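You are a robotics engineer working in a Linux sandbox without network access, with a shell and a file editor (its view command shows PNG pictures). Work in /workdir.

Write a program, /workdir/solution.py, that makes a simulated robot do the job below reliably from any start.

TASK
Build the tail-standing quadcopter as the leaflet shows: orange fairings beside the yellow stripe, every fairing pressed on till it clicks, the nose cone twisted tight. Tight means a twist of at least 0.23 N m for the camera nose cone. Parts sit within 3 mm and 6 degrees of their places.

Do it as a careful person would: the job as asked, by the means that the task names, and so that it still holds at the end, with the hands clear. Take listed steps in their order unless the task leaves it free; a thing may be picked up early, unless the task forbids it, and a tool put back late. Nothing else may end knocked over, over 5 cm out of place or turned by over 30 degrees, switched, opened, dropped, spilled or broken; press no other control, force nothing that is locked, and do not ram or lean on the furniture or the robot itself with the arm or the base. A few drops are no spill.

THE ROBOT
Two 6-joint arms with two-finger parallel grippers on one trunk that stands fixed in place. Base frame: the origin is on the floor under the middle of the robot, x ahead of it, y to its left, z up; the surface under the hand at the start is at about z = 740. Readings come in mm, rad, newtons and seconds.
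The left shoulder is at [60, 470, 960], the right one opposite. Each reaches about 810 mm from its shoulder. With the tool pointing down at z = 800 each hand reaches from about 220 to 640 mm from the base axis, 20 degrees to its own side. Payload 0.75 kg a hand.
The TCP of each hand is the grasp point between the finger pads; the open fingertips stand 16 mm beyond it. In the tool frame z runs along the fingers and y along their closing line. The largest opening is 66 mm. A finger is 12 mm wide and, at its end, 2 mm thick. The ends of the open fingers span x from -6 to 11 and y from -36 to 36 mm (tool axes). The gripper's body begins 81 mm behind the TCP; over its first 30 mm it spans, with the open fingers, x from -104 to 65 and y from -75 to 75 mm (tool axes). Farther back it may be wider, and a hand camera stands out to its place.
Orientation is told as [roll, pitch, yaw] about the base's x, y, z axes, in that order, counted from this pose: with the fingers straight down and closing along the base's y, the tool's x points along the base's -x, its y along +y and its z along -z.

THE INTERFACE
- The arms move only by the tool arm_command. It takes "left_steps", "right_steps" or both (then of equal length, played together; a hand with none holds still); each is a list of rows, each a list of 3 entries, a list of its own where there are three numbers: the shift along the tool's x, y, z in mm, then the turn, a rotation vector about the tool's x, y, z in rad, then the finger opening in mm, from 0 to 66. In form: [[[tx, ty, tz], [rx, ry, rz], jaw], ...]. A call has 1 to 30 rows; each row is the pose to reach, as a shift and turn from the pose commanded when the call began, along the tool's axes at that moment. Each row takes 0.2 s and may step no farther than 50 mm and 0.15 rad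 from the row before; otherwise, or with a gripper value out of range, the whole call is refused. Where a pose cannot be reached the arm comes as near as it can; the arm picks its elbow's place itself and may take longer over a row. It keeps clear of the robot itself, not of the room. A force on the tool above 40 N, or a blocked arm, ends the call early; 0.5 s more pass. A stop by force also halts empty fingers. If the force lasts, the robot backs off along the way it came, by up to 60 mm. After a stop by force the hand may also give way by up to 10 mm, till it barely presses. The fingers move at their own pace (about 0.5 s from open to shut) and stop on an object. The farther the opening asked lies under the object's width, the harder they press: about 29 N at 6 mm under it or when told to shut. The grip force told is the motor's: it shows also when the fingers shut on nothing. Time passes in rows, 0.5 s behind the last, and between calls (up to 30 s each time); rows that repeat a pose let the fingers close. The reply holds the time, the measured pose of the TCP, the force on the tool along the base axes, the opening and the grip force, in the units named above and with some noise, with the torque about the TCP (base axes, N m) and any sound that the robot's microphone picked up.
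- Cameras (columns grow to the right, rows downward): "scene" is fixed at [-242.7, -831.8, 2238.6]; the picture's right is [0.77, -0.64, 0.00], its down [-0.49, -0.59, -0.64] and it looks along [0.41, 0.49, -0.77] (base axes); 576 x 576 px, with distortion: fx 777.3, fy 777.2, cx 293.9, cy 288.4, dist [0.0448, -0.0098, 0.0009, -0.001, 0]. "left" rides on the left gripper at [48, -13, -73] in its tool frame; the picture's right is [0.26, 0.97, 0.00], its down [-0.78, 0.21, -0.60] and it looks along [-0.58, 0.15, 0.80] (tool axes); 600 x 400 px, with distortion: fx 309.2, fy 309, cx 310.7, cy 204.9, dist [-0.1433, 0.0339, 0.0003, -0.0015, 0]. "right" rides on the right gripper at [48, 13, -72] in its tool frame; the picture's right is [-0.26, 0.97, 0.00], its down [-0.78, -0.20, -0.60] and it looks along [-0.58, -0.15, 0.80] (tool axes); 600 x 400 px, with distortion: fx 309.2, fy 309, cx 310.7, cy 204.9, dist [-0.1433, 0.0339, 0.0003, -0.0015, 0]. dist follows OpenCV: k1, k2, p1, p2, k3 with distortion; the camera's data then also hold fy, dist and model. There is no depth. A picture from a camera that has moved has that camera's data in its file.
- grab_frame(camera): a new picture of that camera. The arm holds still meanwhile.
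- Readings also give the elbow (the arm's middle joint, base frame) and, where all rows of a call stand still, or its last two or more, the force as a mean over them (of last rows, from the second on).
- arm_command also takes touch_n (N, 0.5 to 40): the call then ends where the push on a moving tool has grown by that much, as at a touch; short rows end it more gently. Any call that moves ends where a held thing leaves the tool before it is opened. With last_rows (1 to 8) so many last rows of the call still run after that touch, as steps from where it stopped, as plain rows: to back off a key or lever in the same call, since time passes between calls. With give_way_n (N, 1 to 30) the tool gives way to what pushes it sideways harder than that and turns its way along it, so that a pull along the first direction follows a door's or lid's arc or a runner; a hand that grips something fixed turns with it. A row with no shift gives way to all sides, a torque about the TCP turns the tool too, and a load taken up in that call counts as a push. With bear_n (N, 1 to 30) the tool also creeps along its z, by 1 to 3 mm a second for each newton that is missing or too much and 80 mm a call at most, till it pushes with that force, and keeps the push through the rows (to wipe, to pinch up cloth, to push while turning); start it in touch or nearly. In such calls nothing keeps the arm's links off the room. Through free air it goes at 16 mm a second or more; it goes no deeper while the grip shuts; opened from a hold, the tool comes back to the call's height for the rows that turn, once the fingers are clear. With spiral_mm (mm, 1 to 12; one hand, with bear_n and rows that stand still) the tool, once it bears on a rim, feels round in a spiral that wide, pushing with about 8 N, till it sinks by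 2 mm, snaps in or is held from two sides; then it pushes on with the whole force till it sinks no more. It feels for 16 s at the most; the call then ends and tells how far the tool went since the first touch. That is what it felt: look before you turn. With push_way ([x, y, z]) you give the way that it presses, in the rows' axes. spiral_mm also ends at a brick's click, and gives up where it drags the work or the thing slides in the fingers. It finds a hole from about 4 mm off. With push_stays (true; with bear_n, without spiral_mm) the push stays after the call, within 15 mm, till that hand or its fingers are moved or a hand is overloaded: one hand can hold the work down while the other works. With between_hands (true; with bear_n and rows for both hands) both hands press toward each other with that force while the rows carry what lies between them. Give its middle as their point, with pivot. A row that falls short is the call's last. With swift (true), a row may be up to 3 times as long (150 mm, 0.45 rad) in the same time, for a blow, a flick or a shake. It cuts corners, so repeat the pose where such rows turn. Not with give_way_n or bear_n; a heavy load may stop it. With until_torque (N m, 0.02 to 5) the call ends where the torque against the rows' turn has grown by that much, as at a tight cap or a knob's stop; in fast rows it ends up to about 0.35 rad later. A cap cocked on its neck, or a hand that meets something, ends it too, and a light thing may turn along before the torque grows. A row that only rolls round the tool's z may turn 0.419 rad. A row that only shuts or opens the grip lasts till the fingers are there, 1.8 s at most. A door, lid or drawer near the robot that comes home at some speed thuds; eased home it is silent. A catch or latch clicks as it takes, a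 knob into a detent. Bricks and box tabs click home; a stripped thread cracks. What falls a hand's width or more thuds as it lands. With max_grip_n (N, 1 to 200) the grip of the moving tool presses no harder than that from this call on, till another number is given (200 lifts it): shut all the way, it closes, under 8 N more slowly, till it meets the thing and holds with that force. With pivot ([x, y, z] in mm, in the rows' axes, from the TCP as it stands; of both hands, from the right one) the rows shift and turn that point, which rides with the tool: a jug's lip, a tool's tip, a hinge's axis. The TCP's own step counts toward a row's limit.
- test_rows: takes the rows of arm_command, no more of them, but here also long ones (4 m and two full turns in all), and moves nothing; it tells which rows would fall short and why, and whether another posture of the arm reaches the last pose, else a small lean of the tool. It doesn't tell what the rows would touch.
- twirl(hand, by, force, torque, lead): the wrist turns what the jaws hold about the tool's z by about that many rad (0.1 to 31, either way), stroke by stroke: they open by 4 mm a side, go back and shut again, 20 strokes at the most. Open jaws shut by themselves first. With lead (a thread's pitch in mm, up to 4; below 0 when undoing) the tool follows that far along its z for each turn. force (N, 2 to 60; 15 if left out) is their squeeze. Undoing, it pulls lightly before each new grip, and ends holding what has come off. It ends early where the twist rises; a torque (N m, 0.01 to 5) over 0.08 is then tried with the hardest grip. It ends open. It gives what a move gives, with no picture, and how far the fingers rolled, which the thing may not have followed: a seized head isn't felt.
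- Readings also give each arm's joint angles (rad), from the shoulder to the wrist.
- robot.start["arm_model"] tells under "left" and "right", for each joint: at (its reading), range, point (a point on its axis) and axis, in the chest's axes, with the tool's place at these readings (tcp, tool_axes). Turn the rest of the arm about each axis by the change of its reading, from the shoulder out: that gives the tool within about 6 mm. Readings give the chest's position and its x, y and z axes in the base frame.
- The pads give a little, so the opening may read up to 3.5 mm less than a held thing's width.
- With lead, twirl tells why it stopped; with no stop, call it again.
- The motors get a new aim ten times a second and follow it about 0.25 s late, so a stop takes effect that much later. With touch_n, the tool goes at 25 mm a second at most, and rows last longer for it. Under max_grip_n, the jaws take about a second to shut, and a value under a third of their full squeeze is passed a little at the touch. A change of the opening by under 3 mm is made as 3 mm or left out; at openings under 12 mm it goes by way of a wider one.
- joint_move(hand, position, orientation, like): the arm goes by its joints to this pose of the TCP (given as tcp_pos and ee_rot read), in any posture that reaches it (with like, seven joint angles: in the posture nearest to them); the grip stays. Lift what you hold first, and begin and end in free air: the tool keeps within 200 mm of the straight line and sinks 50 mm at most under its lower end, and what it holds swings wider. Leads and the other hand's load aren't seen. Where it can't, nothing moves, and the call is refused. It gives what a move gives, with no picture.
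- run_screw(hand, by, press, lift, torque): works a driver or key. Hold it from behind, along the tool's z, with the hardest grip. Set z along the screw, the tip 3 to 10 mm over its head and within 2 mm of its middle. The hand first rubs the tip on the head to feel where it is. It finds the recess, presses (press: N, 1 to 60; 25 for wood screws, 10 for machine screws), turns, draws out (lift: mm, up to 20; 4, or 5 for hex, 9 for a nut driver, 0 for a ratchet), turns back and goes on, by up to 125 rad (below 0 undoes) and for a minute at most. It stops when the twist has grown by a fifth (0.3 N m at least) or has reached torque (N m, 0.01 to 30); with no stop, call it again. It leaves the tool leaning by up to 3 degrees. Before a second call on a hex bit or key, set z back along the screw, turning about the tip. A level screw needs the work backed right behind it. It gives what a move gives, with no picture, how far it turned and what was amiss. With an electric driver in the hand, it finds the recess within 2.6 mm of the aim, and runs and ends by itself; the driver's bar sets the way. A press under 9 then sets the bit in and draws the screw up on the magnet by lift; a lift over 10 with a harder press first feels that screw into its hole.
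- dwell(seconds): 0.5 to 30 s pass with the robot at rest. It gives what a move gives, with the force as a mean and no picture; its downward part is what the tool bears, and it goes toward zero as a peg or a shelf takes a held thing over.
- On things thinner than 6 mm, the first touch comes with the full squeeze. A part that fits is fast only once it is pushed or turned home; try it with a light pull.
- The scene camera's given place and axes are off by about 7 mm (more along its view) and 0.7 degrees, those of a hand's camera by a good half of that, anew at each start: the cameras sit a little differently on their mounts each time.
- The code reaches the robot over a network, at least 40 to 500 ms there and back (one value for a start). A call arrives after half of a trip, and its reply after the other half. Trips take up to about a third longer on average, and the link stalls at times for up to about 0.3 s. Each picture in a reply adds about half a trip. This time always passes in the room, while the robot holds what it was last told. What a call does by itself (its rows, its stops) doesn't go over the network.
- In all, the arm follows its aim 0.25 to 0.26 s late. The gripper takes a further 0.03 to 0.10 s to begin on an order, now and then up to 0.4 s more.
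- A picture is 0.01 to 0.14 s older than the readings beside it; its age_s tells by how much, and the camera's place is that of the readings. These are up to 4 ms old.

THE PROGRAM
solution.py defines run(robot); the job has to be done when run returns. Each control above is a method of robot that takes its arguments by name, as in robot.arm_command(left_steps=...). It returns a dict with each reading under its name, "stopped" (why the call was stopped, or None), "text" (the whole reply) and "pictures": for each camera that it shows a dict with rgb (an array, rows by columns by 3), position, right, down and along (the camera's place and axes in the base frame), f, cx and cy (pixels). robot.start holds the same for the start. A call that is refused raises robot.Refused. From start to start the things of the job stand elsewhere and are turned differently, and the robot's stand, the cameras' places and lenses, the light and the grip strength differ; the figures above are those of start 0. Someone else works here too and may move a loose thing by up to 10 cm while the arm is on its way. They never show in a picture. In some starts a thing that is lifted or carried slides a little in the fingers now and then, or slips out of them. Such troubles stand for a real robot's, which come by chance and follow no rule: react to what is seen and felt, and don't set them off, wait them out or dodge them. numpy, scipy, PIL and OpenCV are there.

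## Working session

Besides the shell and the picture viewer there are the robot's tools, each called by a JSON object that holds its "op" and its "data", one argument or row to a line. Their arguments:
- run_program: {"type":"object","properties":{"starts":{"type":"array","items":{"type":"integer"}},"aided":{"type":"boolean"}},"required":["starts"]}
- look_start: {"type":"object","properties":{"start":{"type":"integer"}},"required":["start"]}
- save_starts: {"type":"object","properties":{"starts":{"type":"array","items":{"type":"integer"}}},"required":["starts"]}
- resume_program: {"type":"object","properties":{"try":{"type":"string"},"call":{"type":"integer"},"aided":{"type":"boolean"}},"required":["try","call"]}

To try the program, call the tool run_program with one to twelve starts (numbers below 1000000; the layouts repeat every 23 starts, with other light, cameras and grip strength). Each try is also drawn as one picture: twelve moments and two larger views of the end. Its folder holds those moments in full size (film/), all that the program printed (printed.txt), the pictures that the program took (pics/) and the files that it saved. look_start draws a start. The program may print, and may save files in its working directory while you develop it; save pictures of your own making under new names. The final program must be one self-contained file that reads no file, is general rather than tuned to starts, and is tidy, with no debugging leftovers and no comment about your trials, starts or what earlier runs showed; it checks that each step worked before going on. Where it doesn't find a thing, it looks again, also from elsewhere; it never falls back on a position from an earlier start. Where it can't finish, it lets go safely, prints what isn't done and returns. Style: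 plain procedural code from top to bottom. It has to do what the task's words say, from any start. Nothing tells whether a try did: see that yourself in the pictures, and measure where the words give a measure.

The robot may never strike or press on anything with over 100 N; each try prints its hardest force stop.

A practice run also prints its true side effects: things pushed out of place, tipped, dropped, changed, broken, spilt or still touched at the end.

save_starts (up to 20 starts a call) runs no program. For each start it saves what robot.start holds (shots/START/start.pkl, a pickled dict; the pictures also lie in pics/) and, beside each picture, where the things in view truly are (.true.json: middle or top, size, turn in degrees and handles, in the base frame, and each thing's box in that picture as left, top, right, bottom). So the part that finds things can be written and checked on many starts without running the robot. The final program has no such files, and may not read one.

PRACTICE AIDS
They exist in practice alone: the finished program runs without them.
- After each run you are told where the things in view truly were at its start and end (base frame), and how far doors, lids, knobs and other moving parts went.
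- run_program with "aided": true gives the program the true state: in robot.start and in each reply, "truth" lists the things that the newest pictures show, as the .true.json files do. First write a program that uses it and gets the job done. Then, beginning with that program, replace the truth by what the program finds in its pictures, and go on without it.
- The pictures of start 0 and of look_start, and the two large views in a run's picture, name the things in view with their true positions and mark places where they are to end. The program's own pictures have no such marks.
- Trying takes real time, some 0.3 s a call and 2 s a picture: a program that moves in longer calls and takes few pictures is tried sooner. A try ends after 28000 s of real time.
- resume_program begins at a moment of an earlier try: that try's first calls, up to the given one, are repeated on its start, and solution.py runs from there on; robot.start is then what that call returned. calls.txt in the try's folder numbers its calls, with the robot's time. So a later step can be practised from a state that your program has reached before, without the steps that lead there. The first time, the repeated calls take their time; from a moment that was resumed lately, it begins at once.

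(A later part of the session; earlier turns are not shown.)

{"op": "run_program", "data": {
  "starts": [261,262,263,264,265,266,267,269,270,271]
}}

```text
start 261: the program ran to its end; ended at 1280 s after 671 calls; force stops 0; side effects: none; picture: runs/060_start261/film.png
truly, at the start (base frame, mm): wing middle [437.0, 128.0, 772.0], turned -13.0 degrees; wing motor middle [417.0, -146.0, 771.0], turned -2.0 degrees; wing middle [521.0, 229.0, 772.0], turned -21.0 degrees; wing motor middle [415.0, -200.0, 771.0], turned -2.0 degrees; wing middle [446.0, 296.0, 772.0], turned 2.0 degrees; wing motor middle [413.0, -254.0, 771.0], turned -2.0 degrees; wing middle [526.0, 404.0, 772.0], turned -10.0 degrees; wing motor middle [411.0, -308.0, 771.0], turned -2.0 degrees; blue battery middle [641.0, -121.0, 777.0], turned -55.0 degrees; white fairing middle [605.0, -233.0, 761.0], turned -13.0 degrees; white fairing middle [584.0, -405.0, 761.0], turned -28.0 degrees; orange fairing middle [511.0, -179.0, 761.0], turned 30.0 degrees; orange fairing middle [601.0, -327.0, 761.0], turned -30.0 degrees; camera nose cone middle [738.0, -232.0, 778.0], turned -129.0 degrees; striped fuselage middle [525.0, 0.0, 812.0], turned -90.0 degrees; scrap tray middle [545.0, -980.0, 752.0], turned -90.0 degrees
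truly, at the end (base frame, mm): wing middle [569.0, 44.0, 838.0], turned 45.0 degrees; wing motor middle [588.0, 63.0, 811.0], turned -20.0 degrees; wing middle [480.0, -44.0, 838.0], turned -135.0 degrees; wing motor middle [589.0, -63.0, 811.0], turned -5.0 degrees; wing middle [569.0, -44.0, 838.0], turned -44.0 degrees; wing motor middle [462.0, 64.0, 811.0], turned -60.0 degrees; wing middle [481.0, 44.0, 838.0], turned 134.0 degrees; wing motor middle [461.0, -63.0, 811.0], turned -44.0 degrees; white fairing middle [588.0, 63.0, 839.0], turned 162.0 degrees; white fairing middle [589.0, -63.0, 839.0], turned -37.0 degrees; orange fairing middle [461.0, -63.0, 839.0], turned -33.0 degrees; orange fairing middle [461.0, 64.0, 839.0], turned -131.0 degrees; camera nose cone middle [525.0, 0.0, 909.0], turned -90.0 degrees
The quadcopter is built.
real 1401 {'joint_move': 1, 'arm_command': 1113, 'grab_frame': 175, 'dwell': 17}
MB 154 cpu 84

start 262: the program ran to its end; ended at 1139 s after 615 calls; force stops 0; side effects: none; picture: runs/060_start262/film.png
truly, at the start (base frame, mm): wing middle [547.0, 124.0, 772.0], turned -3.0 degrees; wing motor middle [347.0, -91.0, 771.0], turned 18.0 degrees; wing middle [634.0, 211.0, 772.0], turned -13.0 degrees; wing motor middle [363.0, -142.0, 771.0], turned 18.0 degrees; wing middle [554.0, 297.0, 772.0], turned 14.0 degrees; wing motor middle [380.0, -194.0, 771.0], turned 18.0 degrees; wing middle [516.0, 413.0, 772.0], turned 26.0 degrees; wing motor middle [396.0, -245.0, 771.0], turned 18.0 degrees; blue battery middle [685.0, -176.0, 777.0], turned -63.0 degrees; white fairing middle [470.0, -224.0, 761.0], turned 1.0 degrees; white fairing middle [590.0, -372.0, 761.0], turned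 9.0 degrees; orange fairing middle [645.0, -105.0, 761.0], turned 7.0 degrees; orange fairing middle [540.0, -293.0, 761.0], turned 15.0 degrees; camera nose cone middle [683.0, -249.0, 778.0], turned -107.0 degrees; striped fuselage middle [525.0, 0.0, 812.0], turned -90.0 degrees; motor stand middle [371.0, -168.0, 759.0], turned -72.0 degrees
truly, at the end (base frame, mm): wing middle [570.0, 44.0, 838.0], turned 44.0 degrees; wing motor middle [589.0, 63.0, 811.0], turned 55.0 degrees; wing middle [480.0, -44.0, 838.0], turned -135.0 degrees; wing middle [570.0, -44.0, 838.0], turned -44.0 degrees; wing middle [481.0, 44.0, 838.0], turned 135.0 degrees; white fairing middle [589.0, 63.0, 839.0], turned 168.0 degrees; white fairing middle [589.0, -63.0, 839.0], turned 1.0 degrees; orange fairing middle [461.0, -63.0, 839.0], turned -21.0 degrees; orange fairing middle [461.0, 64.0, 839.0], turned -89.0 degrees; camera nose cone middle [525.0, 0.0, 909.0], turned -90.0 degrees
The quadcopter is built.
real 1233 {'joint_move': 1, 'arm_command': 981, 'grab_frame': 150, 'dwell': 14}
MB 154 cpu 74

start 263: the program ran to its end; ended at 1476 s after 815 calls; force stops 0; side effects: none; picture: runs/060_start263/film.png
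truly, at the start (base frame, mm): wing middle [599.0, 149.0, 772.0], turned 15.0 degrees; wing motor middle [427.0, -219.0, 771.0], turned -18.0 degrees; wing middle [429.0, 264.0, 772.0], turned -26.0 degrees; wing motor middle [410.0, -271.0, 771.0], turned -18.0 degrees; wing middle [612.0, 235.0, 772.0], turned 34.0 degrees; wing motor middle [394.0, -322.0, 771.0], turned -18.0 degrees; wing middle [541.0, 383.0, 772.0], turned -10.0 degrees; wing motor middle [377.0, -374.0, 771.0], turned -18.0 degrees; blue battery middle [704.0, -122.0, 777.0], turned -55.0 degrees; white fairing middle [512.0, -146.0, 761.0], turned 29.0 degrees; white fairing middle [512.0, -258.0, 761.0], turned -14.0 degrees; orange fairing middle [576.0, -147.0, 761.0], turned -14.0 degrees; orange fairing middle [585.0, -248.0, 761.0], turned 22.0 degrees; camera nose cone middle [713.0, -216.0, 778.0], turned -93.0 degrees; motor stand middle [402.0, -296.0, 759.0], turned -108.0 degrees; striped fuselage middle [525.0, 0.0, 812.0], turned -90.0 degrees
truly, at the end (base frame, mm): wing middle [569.0, -45.0, 838.0], turned -46.0 degrees; wing motor middle [589.0, 63.0, 811.0], turned 177.0 degrees; wing middle [570.0, 44.0, 838.0], turned 45.0 degrees; wing middle [481.0, -44.0, 838.0], turned -134.0 degrees; wing middle [480.0, 44.0, 838.0], turned 136.0 degrees; white fairing middle [589.0, 63.0, 839.0], turned 171.0 degrees; white fairing middle [588.0, -64.0, 839.0], turned -27.0 degrees; orange fairing middle [462.0, -64.0, 839.0], turned -19.0 degrees; orange fairing middle [461.0, 63.0, 839.0], turned -75.0 degrees; camera nose cone middle [525.0, 0.0, 909.0], turned -90.0 degrees; motor stand middle [400.0, -297.0, 759.0], turned -108.0 degrees
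The quadcopter is built.
real 1658 {'joint_move': 1, 'arm_command': 1339, 'grab_frame': 198, 'dwell': 15}
MB 154 cpu 92

start 264: the program ran to its end; ended at 1177 s after 589 calls; force stops 0; side effects: none; picture: runs/060_start264/film.png
truly, at the start (base frame, mm): wing middle [521.0, 138.0, 772.0], turned -27.0 degrees; wing motor middle [466.0, -140.0, 771.0], turned 6.0 degrees; wing middle [490.0, 229.0, 772.0], turned -7.0 degrees; wing motor middle [472.0, -194.0, 771.0], turned 6.0 degrees; wing middle [511.0, 310.0, 772.0], turned -7.0 degrees; wing motor middle [478.0, -248.0, 771.0], turned 6.0 degrees; wing middle [561.0, 397.0, 772.0], turned -10.0 degrees; wing motor middle [484.0, -301.0, 771.0], turned 6.0 degrees; blue battery middle [674.0, -160.0, 777.0], turned -42.0 degrees; white fairing middle [595.0, -237.0, 761.0], turned 22.0 degrees; white fairing middle [651.0, -359.0, 761.0], turned -31.0 degrees; orange fairing middle [607.0, -154.0, 761.0], turned -22.0 degrees; orange fairing middle [555.0, -311.0, 761.0], turned -17.0 degrees; camera nose cone middle [668.0, -280.0, 778.0], turned -87.0 degrees; striped fuselage middle [525.0, 0.0, 812.0], turned -90.0 degrees; motor stand middle [475.0, -221.0, 759.0], turned -84.0 degrees
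truly, at the end (base frame, mm): wing middle [481.0, 44.0, 838.0], turned 136.0 degrees; wing motor middle [589.0, 64.0, 811.0], turned -47.0 degrees; wing middle [569.0, -44.0, 838.0], turned -46.0 degrees; wing middle [570.0, 44.0, 838.0], turned 45.0 degrees; wing middle [480.0, -44.0, 838.0], turned -135.0 degrees; wing motor middle [461.0, -63.0, 811.0], turned -39.0 degrees; white fairing middle [589.0, 64.0, 839.0], turned -165.0 degrees; white fairing middle [588.0, -64.0, 839.0], turned -23.0 degrees; orange fairing middle [461.0, 63.0, 839.0], turned -79.0 degrees; orange fairing middle [461.0, -63.0, 839.0], turned 43.0 degrees; camera nose cone middle [525.0, 0.0, 909.0], turned -90.0 degrees
The quadcopter is built.
real 1221 {'joint_move': 2, 'arm_command': 949, 'grab_frame': 167, 'dwell': 17}
MB 152 cpu 75

start 265: the program ran to its end; ended at 1555 s after 817 calls; force stops 0; side effects: none; picture: runs/060_start265/film.png
truly, at the start (base frame, mm): wing middle [486.0, 124.0, 772.0], turned 22.0 degrees; wing motor middle [375.0, -211.0, 771.0], turned 33.0 degrees; wing middle [549.0, 213.0, 772.0], turned -8.0 degrees; wing motor middle [404.0, -256.0, 771.0], turned 33.0 degrees; wing middle [532.0, 271.0, 772.0], turned -2.0 degrees; wing motor middle [434.0, -301.0, 771.0], turned 33.0 degrees; wing middle [491.0, 363.0, 772.0], turned -19.0 degrees; wing motor middle [464.0, -346.0, 771.0], turned 33.0 degrees; blue battery middle [644.0, -168.0, 777.0], turned -37.0 degrees; white fairing middle [572.0, -237.0, 761.0], turned 32.0 degrees; white fairing middle [702.0, -325.0, 761.0], turned 29.0 degrees; orange fairing middle [559.0, -118.0, 761.0], turned -15.0 degrees; orange fairing middle [568.0, -331.0, 761.0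], turned -25.0 degrees; camera nose cone middle [745.0, -180.0, 778.0], turned -102.0 degrees; striped fuselage middle [525.0, 0.0, 812.0], turned -90.0 degrees; motor stand middle [419.0, -278.0, 759.0], turned -57.0 degrees
truly, at the end (base frame, mm): wing middle [570.0, 44.0, 838.0], turned 46.0 degrees; wing motor middle [589.0, 64.0, 811.0], turned 9.0 degrees; wing middle [482.0, 45.0, 838.0], turned 134.0 degrees; wing middle [570.0, -44.0, 838.0], turned -44.0 degrees; wing middle [481.0, -44.0, 838.0], turned -136.0 degrees; white fairing middle [589.0, 64.0, 839.0], turned 14.0 degrees; white fairing middle [589.0, -63.0, 839.0], turned 73.0 degrees; orange fairing middle [463.0, 65.0, 839.0], turned -109.0 degrees; orange fairing middle [461.0, -63.0, 839.0], turned -53.0 degrees; camera nose cone middle [525.0, 0.0, 909.0], turned -91.0 degrees
A part (battery) is out of the right hand before its time; looking for it.
The quadcopter is built.
real 1813 {'joint_move': 1, 'arm_command': 1468, 'grab_frame': 220, 'dwell': 23}
MB 155 cpu 89

start 266: the program ran to its end; ended at 1320 s after 696 calls; force stops 0; side effects: none; picture: runs/060_start266/film.png
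truly, at the start (base frame, mm): wing middle [493.0, 153.0, 772.0], turned -12.0 degrees; wing motor middle [445.0, -209.0, 771.0], turned 17.0 degrees; wing middle [628.0, 124.0, 772.0], turned -31.0 degrees; wing motor middle [461.0, -261.0, 771.0], turned 17.0 degrees; wing middle [419.0, 246.0, 772.0], turned 18.0 degrees; wing motor middle [476.0, -312.0, 771.0], turned 17.0 degrees; wing middle [426.0, 380.0, 772.0], turned 2.0 degrees; wing motor middle [492.0, -364.0, 771.0], turned 17.0 degrees; blue battery middle [645.0, -152.0, 777.0], turned -73.0 degrees; white fairing middle [478.0, -132.0, 761.0], turned 23.0 degrees; white fairing middle [656.0, -367.0, 761.0], turned -23.0 degrees; orange fairing middle [577.0, -169.0, 761.0], turned 14.0 degrees; orange fairing middle [564.0, -297.0, 761.0], turned 4.0 degrees; camera nose cone middle [639.0, -279.0, 778.0], turned -89.0 degrees; striped fuselage middle [525.0, 0.0, 812.0], turned -90.0 degrees
truly, at the end (base frame, mm): wing middle [570.0, -44.0, 838.0], turned -44.0 degrees; wing motor middle [588.0, 64.0, 811.0], turned -58.0 degrees; wing middle [481.0, 44.0, 838.0], turned 135.0 degrees; wing middle [481.0, -44.0, 838.0], turned -135.0 degrees; wing middle [569.0, 44.0, 838.0], turned 45.0 degrees; white fairing middle [589.0, -63.0, 839.0], turned 25.0 degrees; white fairing middle [589.0, 63.0, 839.0], turned 165.0 degrees; orange fairing middle [462.0, -64.0, 839.0], turned 18.0 degrees; orange fairing middle [462.0, 64.0, 839.0], turned -109.0 degrees; camera nose cone middle [525.0, 0.0, 909.0], turned -89.0 degrees
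The quadcopter is built.
real 1446 {'joint_move': 1, 'arm_command': 1145, 'grab_frame': 187, 'dwell': 17}
MB 155 cpu 84

start 267: the program ran to its end; ended at 1229 s after 662 calls; force stops 0; side effects: none; picture: runs/060_start267/film.png
truly, at the start (base frame, mm): wing middle [561.0, 143.0, 772.0], turned -37.0 degrees; wing motor middle [350.0, -181.0, 771.0], turned 16.0 degrees; wing middle [533.0, 235.0, 772.0], turned 3.0 degrees; wing motor middle [364.0, -233.0, 771.0], turned 16.0 degrees; wing middle [586.0, 304.0, 772.0], turned 1.0 degrees; wing motor middle [379.0, -285.0, 771.0], turned 16.0 degrees; wing middle [464.0, 321.0, 772.0], turned 32.0 degrees; wing motor middle [393.0, -337.0, 771.0], turned 16.0 degrees; blue battery middle [697.0, -188.0, 777.0], turned -61.0 degrees; white fairing middle [590.0, -225.0, 761.0], turned 7.0 degrees; white fairing middle [485.0, -330.0, 761.0], turned -18.0 degrees; orange fairing middle [525.0, -182.0, 761.0], turned 4.0 degrees; orange fairing middle [571.0, -326.0, 761.0], turned -30.0 degrees; camera nose cone middle [664.0, -285.0, 778.0], turned -120.0 degrees; striped fuselage middle [525.0, 0.0, 812.0], turned -90.0 degrees; motor stand middle [371.0, -259.0, 759.0], turned -74.0 degrees
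truly, at the end (base frame, mm): wing middle [481.0, -45.0, 838.0], turned -134.0 degrees; wing middle [570.0, -44.0, 838.0], turned -44.0 degrees; wing middle [570.0, 44.0, 838.0], turned 45.0 degrees; wing middle [481.0, 44.0, 838.0], turned 135.0 degrees; white fairing middle [589.0, 63.0, 839.0], turned 131.0 degrees; white fairing middle [590.0, -63.0, 839.0], turned -43.0 degrees; orange fairing middle [462.0, -64.0, 839.0], turned 94.0 degrees; orange fairing middle [462.0, 64.0, 839.0], turned -135.0 degrees; camera nose cone middle [525.0, 0.0, 909.0], turned -90.0 degrees
The quadcopter is built.
real 1432 {'joint_move': 1, 'arm_command': 1156, 'grab_frame': 170, 'dwell': 16}
MB 155 cpu 76

start 269: the program ran to its end; ended at 1244 s after 617 calls; force stops 0; side effects: none; picture: runs/060_start269/film.png
truly, at the start (base frame, mm): wing middle [420.0, 103.0, 772.0], turned -12.0 degrees; wing motor middle [428.0, -108.0, 771.0], turned 17.0 degrees; wing middle [552.0, 138.0, 772.0], turned -2.0 degrees; wing motor middle [443.0, -160.0, 771.0], turned 17.0 degrees; wing middle [503.0, 277.0, 772.0], turned -18.0 degrees; wing motor middle [459.0, -212.0, 771.0], turned 17.0 degrees; wing middle [498.0, 412.0, 772.0], turned -24.0 degrees; wing motor middle [475.0, -263.0, 771.0], turned 17.0 degrees; blue battery middle [638.0, -130.0, 777.0], turned -70.0 degrees; white fairing middle [650.0, -237.0, 761.0], turned 8.0 degrees; white fairing middle [579.0, -232.0, 761.0], turned -38.0 degrees; orange fairing middle [577.0, -146.0, 761.0], turned -3.0 degrees; orange fairing middle [587.0, -302.0, 761.0], turned 1.0 degrees; camera nose cone middle [753.0, -171.0, 778.0], turned -65.0 degrees; striped fuselage middle [525.0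, 0.0, 812.0], turned -90.0 degrees; motor stand middle [451.0, -186.0, 759.0], turned -73.0 degrees
truly, at the end (base frame, mm): wing middle [570.0, -44.0, 838.0], turned -44.0 degrees; wing motor middle [589.0, 63.0, 811.0], turned -30.0 degrees; wing middle [570.0, 44.0, 838.0], turned 44.0 degrees; wing middle [480.0, -44.0, 838.0], turned -136.0 degrees; wing middle [481.0, 45.0, 838.0], turned 134.0 degrees; white fairing middle [589.0, -63.0, 839.0], turned 116.0 degrees; white fairing middle [589.0, 63.0, 839.0], turned -8.0 degrees; orange fairing middle [462.0, 64.0, 839.0], turned -106.0 degrees; orange fairing middle [461.0, -63.0, 839.0], turned -34.0 degrees; camera nose cone middle [525.0, 0.0, 909.0], turned -91.0 degrees
The quadcopter is built.
real 1297 {'joint_move': 1, 'arm_command': 1041, 'grab_frame': 158, 'dwell': 15}
MB 154 cpu 70

start 270: the program ran to its end; ended at 1399 s after 718 calls; force stops 0; side effects: none; picture: runs/060_start270/film.png
truly, at the start (base frame, mm): wing middle [490.0, 37.0, 772.0], turned 20.0 degrees; wing motor middle [385.0, -225.0, 771.0], turned 15.0 degrees; wing middle [528.0, 130.0, 772.0], turned -6.0 degrees; wing motor middle [399.0, -277.0, 771.0], turned 15.0 degrees; wing middle [420.0, 188.0, 772.0], turned -33.0 degrees; wing motor middle [413.0, -329.0, 771.0], turned 15.0 degrees; wing middle [472.0, 291.0, 772.0], turned -5.0 degrees; wing motor middle [427.0, -381.0, 771.0], turned 15.0 degrees; blue battery middle [666.0, -274.0, 777.0], turned -57.0 degrees; white fairing middle [660.0, -210.0, 761.0], turned -25.0 degrees; white fairing middle [635.0, -376.0, 761.0], turned 29.0 degrees; orange fairing middle [600.0, -277.0, 761.0], turned -23.0 degrees; orange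 fairing middle [529.0, -429.0, 761.0], turned 18.0 degrees; camera nose cone middle [756.0, -320.0, 778.0], turned -62.0 degrees; motor stand middle [406.0, -303.0, 759.0], turned -75.0 degrees; striped fuselage middle [525.0, -100.0, 812.0], turned -90.0 degrees
truly, at the end (base frame, mm): wing middle [570.0, -56.0, 838.0], turned 44.0 degrees; wing motor middle [589.0, -37.0, 811.0], turned -34.0 degrees; wing middle [480.0, -144.0, 838.0], turned -135.0 degrees; wing middle [569.0, -144.0, 838.0], turned -45.0 degrees; wing middle [480.0, -56.0, 838.0], turned 136.0 degrees; white fairing middle [589.0, -37.0, 839.0], turned 138.0 degrees; white fairing middle [588.0, -164.0, 839.0], turned 78.0 degrees; orange fairing middle [461.0, -163.0, 839.0], turned -37.0 degrees; orange fairing middle [460.0, -37.0, 839.0], turned 42.0 degrees; camera nose cone middle [525.0, -100.0, 909.0], turned -91.0 degrees
The quadcopter is built.
real 1574 {'joint_move': 1, 'arm_command': 1306, 'grab_frame': 177, 'dwell': 15}
MB 155 cpu 64

start 271: the program ran to its end; ended at 1485 s after 764 calls; force stops 0; side effects: none; picture: runs/060_start271/film.png
truly, at the start (base frame, mm): wing middle [569.0, 132.0, 772.0], turned -36.0 degrees; wing motor middle [421.0, -115.0, 771.0], turned 25.0 degrees; wing middle [457.0, 219.0, 772.0], turned -16.0 degrees; wing motor middle [445.0, -163.0, 771.0], turned 25.0 degrees; wing middle [569.0, 292.0, 772.0], turned 17.0 degrees; wing motor middle [468.0, -212.0, 771.0], turned 25.0 degrees; wing middle [474.0, 384.0, 772.0], turned -2.0 degrees; wing motor middle [491.0, -261.0, 771.0], turned 25.0 degrees; blue battery middle [651.0, -208.0, 777.0], turned -18.0 degrees; white fairing middle [570.0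, -242.0, 761.0], turned 14.0 degrees; white fairing middle [682.0, -346.0, 761.0], turned -31.0 degrees; orange fairing middle [617.0, -142.0, 761.0], turned -4.0 degrees; orange fairing middle [605.0, -318.0, 761.0], turned 22.0 degrees; camera nose cone middle [763.0, -230.0, 778.0], turned -97.0 degrees; striped fuselage middle [525.0, 0.0, 812.0], turned -90.0 degrees; motor stand middle [456.0, -188.0, 759.0], turned -65.0 degrees
truly, at the end (base frame, mm): wing middle [480.0, -45.0, 838.0], turned -135.0 degrees; wing motor middle [588.0, 63.0, 811.0], turned -12.0 degrees; wing middle [569.0, -44.0, 838.0], turned -43.0 degrees; wing middle [569.0, 44.0, 838.0], turned 45.0 degrees; wing middle [481.0, 45.0, 838.0], turned 134.0 degrees; white fairing middle [588.0, 63.0, 839.0], turned 179.0 degrees; white fairing middle [589.0, -63.0, 839.0], turned -11.0 degrees; orange fairing middle [460.0, -64.0, 839.0], turned -2.0 degrees; orange fairing middle [462.0, 64.0, 839.0], turned -80.0 degrees; camera nose cone middle [525.0, 0.0, 909.0], turned -90.0 degrees
The quadcopter is built.
real 1666 {'joint_move': 1, 'arm_command': 1369, 'grab_frame': 190, 'dwell': 16}
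MB 155 cpu 78
```

```bash
cd /workdir; for d in runs/060_*; do echo "== $d: moves $(grep -c MOVE $d/notes.txt) probes $(grep -c ' probe' $d/notes.txt) lost $(grep -c LOST $d/notes.txt) aside $(grep -c 'set aside' $d/notes.txt) heldup $(grep -c 'held up' $d/notes.txt) replan $(grep -c replan $d/notes.txt) gone $(grep -c ' gone' $d/notes.txt) nostation $(grep -c 'no station\|not placeable' $d/notes.txt) snaps $(grep -c '!!.*snap' $d/notes.txt)"; grep ' stroke' $d/notes.txt | tr '\n' ';'; echo; done
```

```text
== runs/060_start261: moves 20 probes 16 lost 0 aside 0 heldup 0 replan 1 gone 0 nostation 0 snaps 4
648 stroke right 0.29 15.05 132.01 True;667 stroke right 0.96 -2.03 131.08 True;
== runs/060_start262: moves 18 probes 16 lost 0 aside 0 heldup 1 replan 1 gone 0 nostation 0 snaps 4
591 stroke right 0.25 14.48 131.73 True;611 stroke left 0.79 -7.66 131.03 True;
== runs/060_start263: moves 20 probes 33 lost 0 aside 0 heldup 4 replan 1 gone 3 nostation 0 snaps 4
788 stroke left 0.29 14.56 131.27 True;812 stroke left 1.02 -11.55 130.49 True;
== runs/060_start264: moves 18 probes 14 lost 0 aside 0 heldup 2 replan 0 gone 0 nostation 0 snaps 4
568 stroke left 0.28 15.03 131.76 True;586 stroke left 0.85 -6.88 130.77 True;
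== runs/060_start265: moves 23 probes 27 lost 1 aside 1 heldup 0 replan 0 gone 2 nostation 0 snaps 4
793 stroke right 0.30 14.73 132.03 True;814 stroke left 0.95 -9.86 131.33 True;
== runs/060_start266: moves 20 probes 21 lost 0 aside 1 heldup 0 replan 0 gone 1 nostation 2 snaps 4
674 stroke right 0.25 16.17 131.88 True;691 stroke right 0.76 -1.08 131.54 True;
== runs/060_start267: moves 18 probes 20 lost 0 aside 0 heldup 0 replan 1 gone 0 nostation 0 snaps 4
638 stroke left 0.29 15.02 131.37 True;659 stroke left 0.80 -9.11 131.27 True;
== runs/060_start269: moves 18 probes 16 lost 0 aside 0 heldup 0 replan 1 gone 0 nostation 0 snaps 4
594 stroke right 0.27 14.52 131.55 True;611 stroke right 0.75 -4.68 131.57 True;
== runs/060_start270: moves 18 probes 26 lost 0 aside 0 heldup 0 replan 1 gone 1 nostation 0 snaps 4
698 stroke right 0.25 14.43 132.12 True;714 stroke right 1.15 -2.46 131.65 True;
== runs/060_start271: moves 19 probes 23 lost 0 aside 0 heldup 0 replan 0 gone 0 nostation 0 snaps 4
742 stroke left 0.34 14.68 131.50 True;761 stroke left 0.80 -7.53 131.43 True;
```

```bash
cd /workdir && cat nt.sh; grep -n "MOVE\|LOST\|gone\|set aside\|replan\|not \|no station\|!!\|held up\|reconsid\|gripped" runs/060_start265/notes.txt | grep -v "snap" | cut -c1-150 | tail -60
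```

```text
#!/bin/bash
grep -v -e recheck -e 'travel' -e ' jig ' -e 'found scene' $(ls -d runs/$1*)/notes.txt | cut -c1-${2:-150}
86:52 MOVE battery right (table,295,60,0,z1.0) 0.34 33.00 [655.7 -159.5 739.4]
95:61 gripped battery right 26.70 32.90
102:72 MOVE wing right (slot,0) 3.61 56.00 [449.8 113.8 738.7]
108:80 gripped wing right 11.40 33.40
123:103 MOVE wing left (slot,3) 2.17 38.00 [490.3 278.7 739.5]
132:110 gripped wing left 11.40 32.70
151:143 MOVE wing left (table,460,180,-150,z1.0) 2.80 0.00 [508.3 225.9 739.9]
159:156 gripped wing left 11.40 32.90
167:168 MOVE wing left (slot,1) 0.10 20.00 [460.5 180.8 740.2]
172:176 gripped wing left 11.40 33.10
185:202 MOVE wing left (table,295,-60,-90,z1.0) 2.62 10.00 [450.1 381.8 739.9]
190:210 gripped wing left 11.40 32.80
196:223 MOVE wing right (slot,2) 0.09 20.00 [295.9 -59.1 739.5]
202:228 gone wing [295.6 -58.8 739.9] 1.01
204:228 not sighted wing
212:234 MOVE wing right (slot,2) 0.08 20.00 [350.1 -20.4 740.8]
219:242 gripped wing right 11.40 32.80
232:262 MOVE motor left (ring,0) 1.02 51.00 [383.9 -206.8 778.7]
243:274 gripped motor left 12.30 32.80
257:290 MOVE motor right (ring,3) 0.88 33.00 [474.8 -340.1 777.5]
269:298 gripped motor right 12.30 33.10
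283:315 MOVE motor right (ring,1) 0.90 33.00 [445.3 -296.3 778.1]
297:323 gripped motor right 12.60 33.20
311:340 MOVE motor right (ring,2) 0.03 12.00 [414.7 -251.6 777.9]
319:347 gripped motor right 12.60 32.70
333:363 MOVE white right (table,295,-120,0,z1.0) 4.08 12.00 [581.7 -230.4 740.0]
341:372 gripped white right 33.90 33.50
349:384 MOVE white left (cap,0) 1.55 56.00 [294.7 -117.2 739.8]
355:393 gripped white left 33.00 32.70
370:421 MOVE white right (cap,3) 1.79 51.00 [714.6 -315.8 740.0]
377:429 gripped white right 33.90 32.70
392:455 MOVE orange right (cap,1) 2.19 51.00 [566.5 -110.7 738.8]
397:462 gripped orange right 33.60 33.10
412:483 MOVE orange right (cap,2) 0.03 12.00 [582.1 -322.8 738.6]
417:490 gripped orange right 33.90 32.40
430:511 MOVE battery right (bay,0) 0.23 33.00 [295.2 56.8 739.2]
435:519 gripped battery right 26.70 32.60
480:583 set aside (table,350,60,0,z1.0) 1.12
484:592 gone battery [350.7 83.3 739.8] 0.98
494:604 MOVE battery right (table,570,-240,0,z1.0) 0.56 56.00 [352.6 115.7 754.3]
500:615 gripped battery right 26.70 32.90
508:628 MOVE battery right (bay,0) 0.26 33.00 [567.3 -238.0 737.2]
514:636 gripped battery right 26.70 32.60
517:639 !! stopped in row 6 (right hand): the held thing left the tool; the commanded pose is now the measured one 
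518:639 LOST battery [565.9 -239.0 912.4]
538:663 MOVE battery right (bay,0) 0.24 33.00 [569.1 -237.1 740.1]
544:671 gripped battery right 26.70 32.30
565:719 MOVE cone right (table,570,-180,60,z1.0) 12.79 62.00 [757.1 -170.7 738.7]
572:727 gripped cone right 52.20 32.90
578:740 MOVE cone right (nose,0) 0.23 33.00 [571.1 -179.8 739.3]
584:748 gripped cone right 54.60 33.50
```

```bash
cd /workdir && sed -n 430,565p runs/060_start265/notes.txt | grep -v -e recheck -e travel -e 'fuselage' | cut -c1-150
```

```text
511 MOVE battery right (bay,0) 0.23 33.00 [295.2 56.8 739.2]
518 hover 2 [-0.4 -0.4 1.1]
519 gripped battery right 26.70 32.60
521 held battery [-0.22 0.5 1.2 0.02 0.00 -0.00] 0.70 142.51
523 held battery [-0.7 -1.0 1.2 -0.01 0.02 -0.01] 0.63 135.77
527 hover 2 [1.7 1.3 16.8]
528 held battery [-0.04 -0.5 0.5 -0.00 0.00 -0.01] 0.50 110.24
528 probe (bay,0) 0 [1.6 -0.3 76.3] [12.5 11.9 5.3]
533 hover 2 [3.9 2.7 16.3]
534 held battery [0.12 -6.0 8.7 -0.13 -0.01 0.01] 0.63 127.33
534 probe (bay,0) 0.50 [-1.6 -1.0 83.8] [4.9 3.8 9.8]
539 hover 2 [5.5 5.2 23.8]
540 held battery [0.15 -1.9 1.8 0.02 0.00 -0.00] 0.55 109.07
540 probe (bay,0) 1.00 [5.6 0.02 84.5] [4.1 3.7 12.3]
545 hover 2 [6.5 5.9 23.6]
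546 held battery [-0.08 -2.1 1.2 0.00 0.00 -0.00] 0.54 106.15
546 probe (bay,0) 1.50 [6.6 0.06 83.6] [10.0 8.4 14.6]
551 hover 2 [5.9 6.3 23.6]
552 held battery [-0.10 -0.5 0.8 0.01 -0.00 0.00] 0.57 111.04
552 probe (bay,0) 2.00 [7.6 -0.3 83.4] [7.4 8.7 13.8]
557 hover 2 [4.4 5.3 24.4]
558 held battery [0.06 -0.16 0.8 0.00 -0.00 0.00] 0.51 100.10
558 probe (bay,0) 2.50 [6.3 -0.06 84.2] [7.1 6.8 12.9]
563 hover 2 [5.3 4.8 24.2]
564 held battery [0.05 0.15 -0.03 0.00 0.00 -0.00] 0.52 103.88
564 probe (bay,0) 3.00 [8.1 -0.4 83.2] [2.4 1.6 12.2]
569 hover 2 [6.0 5.1 23.8]
570 held battery [-0.03 0.3 -0.04 0.00 -0.00 0.00] 0.54 106.82
570 probe (bay,0) 3.50 [9.0 -0.6 82.8] [3.4 2.4 12.3]
575 hover 2 [6.4 5.0 24.1]
576 held battery [0.06 -0.5 0.13 -0.00 -0.00 0.00] 0.49 97.30
576 probe (bay,0) 4.00 [6.7 -0.5 83.2] [6.2 4.9 11.9]
581 hover 2 [5.5 4.3 23.9]
582 held battery [0.06 0.8 0.04 0.00 -0.00 0.00] 0.52 103.17
582 probe (bay,0) 4.50 [6.9 -0.4 83.0] [6.6 5.8 13.1]
583 set aside (table,350,60,0,z1.0) 1.12
585 held battery [0.07 -1.9 -0.7 -0.10 -0.00 0.00] 0.64 125.49
592 gone battery [350.7 83.3 739.8] 0.98
593 CP 2 open 1136.70
603 found left battery [352.6 115.7 754.3] [-0.03 -1.0 -0.01] 1.09 0.95
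604 CP 2 open 1165.50
604 MOVE battery right (table,570,-240,0,z1.0) 0.56 56.00 [352.6 115.7 754.3]
614 hover 3 [0.4 -0.18 0.08]
615 gripped battery right 26.70 32.90
617 held battery [0.9 -0.8 1.1 -0.01 0.00 0.00] 0.59 114.15
620 held battery [0.01 1.2 0.02 0.02 0.00 0.00] 0.70 109.92
628 CP 2 open 1217.20
628 MOVE battery right (bay,0) 0.26 33.00 [567.3 -238.0 737.2]
635 hover 2 [0.12 -0.3 -0.4]
636 gripped battery right 26.70 32.60
638 held battery [-0.00 -0.25 0.4 -0.00 0.00 -0.00] 0.85 173.67
639 !! stopped in row 6 (right hand): the held thing left the tool; the commanded pose is now the measured one 
639 LOST battery [565.9 -239.0 912.4]
662 found right battery [569.1 -237.1 740.1] [-0.00 0.00 1.0] 0.90 0.65
663 CP 2 open 1276.10
663 MOVE battery right (bay,0) 0.24 33.00 [569.1 -237.1 740.1]
670 hover 2 [0.4 -0.22 -0.3]
671 gripped battery right 26.70 32.30
673 held battery [-0.5 -0.3 0.8 -0.01 0.00 0.01] 0.89 176.34
675 held battery [0.09 0.3 -1.5 0.01 -0.00 -0.01] 0.83 162.01
685 hover 8 [-1.6 -0.04 -1.8]
687 held battery [-0.3 0.13 0.11 0.00 0.00 0.00] 0.84 143.09
687 probe (bay,0) 0 [1.4 1.3 55.6] [-3.4 -3.7 3.5]
697 hover 8 [0.9 0.6 -0.8]
699 held battery [-0.03 -0.06 0.01 -0.00 0.00 0.00] 0.84 145.08
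699 probe (bay,0) 0.50 [3.0 -0.3 55.7] [7.6 7.9 8.2]
708 hover 7 [-0.7 -0.4 -1.7]
711 held battery [-0.18 0.03 0.02 0.00 0.00 -0.00] 0.93 122.00
711 probe (bay,0) 1.00 [0.12 0.7 49.4] [1.7 0.6 2.4]
714 release (bay,0) [0.06 1.1 13.6]
718 seated battery (bay,0) [0.3 0.4 -0.09 0.01] 0.70 0.15 0.18 
718 fitted (bay,0) True True [0.3 0.4 -0.09 -0.00 0.00 0.01]
719 CP 1 open 1384.10
719 MOVE cone right (table,570,-180,60,z1.0) 12.79 62.00 [757.1 -170.7 738.7]
```

```bash
cd /workdir && grep "MOVE\|LOST\|gone\|set aside\|replan\|not \|no station\|held up\|reconsid\| probe\|fitted" runs/060_start263/notes.txt | cut -c1-130
```

```text
48 gone battery [711.1 -117.7 738.4] 0.35
57 gone white [511.3 -257.4 740.1] 0.34
74 MOVE wing left (table,350,120,30,z1.0) 2.89 0.00 [392.6 285.5 741.1]
95 MOVE wing right (slot,0) 0.39 38.00 [351.3 120.7 740.3]
120 probe (slot,0) 0 [2.7 -0.19 65.5] [7.0 6.7 7.4]
126 probe (slot,0) 0.50 [0.3 -0.4 65.3] [3.4 4.2 3.9]
134 probe (slot,0) 1.50 [3.1 0.3 65.1] [2.4 3.6 7.9]
141 probe (slot,0) 2.00 [3.1 -2.3 65.0] [4.1 5.3 7.5]
149 probe (slot,0) 2.50 [2.8 -1.8 64.9] [10.6 10.9 7.7]
158 probe (slot,0) 3.00 [4.1 -1.5 65.0] [6.0 7.3 8.8]
167 probe (slot,0) 3.50 [4.7 -0.5 65.2] [8.2 9.5 6.9]
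177 probe (slot,0) 4.00 [-0.6 -0.8 57.3] [0.00 1.9 5.3]
185 fitted (slot,0) True True [-0.12 -0.4 -1.5 -0.00 0.00 -0.00]
186 MOVE wing left (slot,3) 0.54 38.00 [558.5 138.3 740.2]
210 probe (slot,3) 0 [0.09 1.0 67.1] [3.8 -4.4 3.6]
222 probe (slot,3) 0.50 [-0.02 1.2 53.4] [0.20 -0.3 3.3]
230 fitted (slot,3) True True [0.7 0.07 -1.0 0.00 0.00 0.02]
231 MOVE wing left (table,570,360,90,z1.0) 2.70 0.00 [502.1 392.0 740.2]
236 gone wing [501.9 392.6 740.4] 2.03
236 not sighted wing
238 MOVE wing left (slot,1) 1.49 20.00 [470.3 329.9 741.3]
264 probe (slot,1) 0 [-0.8 -0.12 57.6] [3.4 -3.0 3.1]
273 fitted (slot,1) True True [0.6 0.22 0.12 -0.00 0.00 -0.00]
274 MOVE wing left (table,295,-60,-60,z1.0) 2.61 10.00 [578.1 211.1 740.9]
296 MOVE wing right (slot,2) 0.09 20.00 [293.6 -60.6 740.9]
318 probe (slot,2) 0 [-1.0 0.13 56.1] [1.7 2.3 3.7]
327 fitted (slot,2) True True [0.4 0.6 0.05 -0.00 0.00 0.01]
328 MOVE motor right (ring,2) 3.32 12.00 [425.8 -219.7 779.6]
345 probe (ring,2) 0 [-0.13 0.20 16.3] [1.3 2.5 3.4]
357 fitted (ring,2) True True [-1.2 0.4 -0.7 0.00 0.00 2.4]
358 MOVE motor left (ring,0) 0.61 51.00 [462.9 -61.9 817.2]
379 probe (ring,0) 0 [-1.0 -4.3 24.3] [-15.6 6.7 7.0]
385 probe (ring,0) 0.50 [-0.17 -0.24 17.4] [1.8 -0.10 2.9]
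390 fitted (ring,0) True True [-0.04 -0.4 -0.16 -0.00 -0.00 -2.2]
391 MOVE motor right (ring,3) 1.01 33.00 [408.9 -271.0 779.6]
408 probe (ring,3) 0 [0.20 0.04 16.9] [2.5 2.8 4.7]
418 fitted (ring,3) True True [0.19 0.8 0.7 -0.00 -0.00 -2.6]
419 MOVE motor right (ring,1) 1.14 33.00 [393.2 -320.4 778.3]
436 probe (ring,1) 0 [0.3 0.5 13.3] [3.5 4.1 1.3]
440 fitted (ring,1) True True [-0.5 0.3 -0.3 -0.00 0.00 0.9]
441 MOVE motor right (ring,2) 0.03 12.00 [376.1 -371.7 778.3]
459 probe (ring,2) 0 [-0.4 0.24 22.5] [0.3 0.5 7.8]
467 probe (ring,2) 1 [-0.5 0.23 16.7] [1.2 0.6 3.3]
474 fitted (ring,2) True True [-0.04 -0.6 -0.6 0.00 0.00 2.9]
475 MOVE white right (table,295,-180,0,z1.0) 3.90 12.00 [512.3 -146.1 740.3]
494 MOVE white left (cap,0) 1.36 51.00 [294.3 -181.4 740.7]
512 probe (cap,0) 0 [-0.5 -0.5 1.7] [9.0 -2.9 1.2]
522 fitted (cap,0) True True [0.5 1.0 0.17 0.00 0.00 1.7]
523 MOVE white right (cap,3) 1.67 51.00 [511.2 -258.7 740.4]
541 probe (cap,3) 0 [-0.20 -0.04 1.7] [3.0 1.3 3.2]
551 fitted (cap,3) True True [0.03 -0.8 0.6 0.00 0.00 -3.1]
552 MOVE orange right (cap,1) 1.23 56.00 [585.5 -245.9 739.7]
575 probe (cap,1) 0 [-0.01 0.3 1.1] [-3.7 -11.4 6.1]
584 fitted (cap,1) True True [0.8 0.4 -0.5 -0.00 -0.00 1.3]
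585 MOVE orange right (cap,2) 0.03 12.00 [577.3 -147.1 739.6]
610 probe (cap,2) 0 [0.7 0.12 1.2] [-2.7 -1.9 4.8]
619 fitted (cap,2) True True [0.5 0.3 -0.3 -0.00 -0.00 -0.6]
620 MOVE battery right (bay,0) 1.23 40.00 [706.8 -124.2 739.7]
622 replan battery [1.1 0.8 -1.0 -0.00 -0.00 0.04] inf
624 MOVE battery right (bay,0) 1.84 46.00 [707.8 -123.3 738.7]
644 probe (bay,0) 0 [0.9 -1.1 55.7] [2.6 2.4 5.6]
652 probe (bay,0) 0.50 [1.8 -1.7 55.6] [0.5 0.10 6.0]
659 probe (bay,0) 1.00 [3.3 -0.24 53.2] [0.10 0.9 6.8]
671 probe (bay,0) 1.50 [0.4 -0.3 52.1] [1.2 0.8 6.3]
679 probe (bay,0) 2.50 [2.8 -0.09 53.4] [0.9 0.9 5.4]
686 probe (bay,0) 3.00 [3.2 -0.11 53.4] [1.9 2.6 6.2]
696 probe (bay,0) 3.50 [3.2 -0.02 53.6] [1.5 1.4 7.0]
702 probe (bay,0) 4.00 [-1.4 -0.6 51.6] [0.8 0.00 4.1]
703 held up [0.13 -0.5 44.5] 4.84
705 held up [1.3 0.6 39.5] 7.88
707 held up [1.6 1.0 36.1] 10.80
718 probe (bay,0) 0 [-0.5 -0.6 50.6] [1.9 1.4 3.5]
720 held up [1.1 -0.09 32.3] 5.75
726 fitted (bay,0) True True [0.12 -0.06 -0.9 0.00 -0.00 -0.01]
727 MOVE cone right (nose,0) 0.63 40.00 [712.6 -217.3 740.7]
748 probe (nose,0) 0 [-0.4 0.00 3.1] [-2.4 -2.2 4.0]
758 fitted (nose,0) True True [0.18 -0.3 2.3 -0.00 0.00 -0.3]
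```

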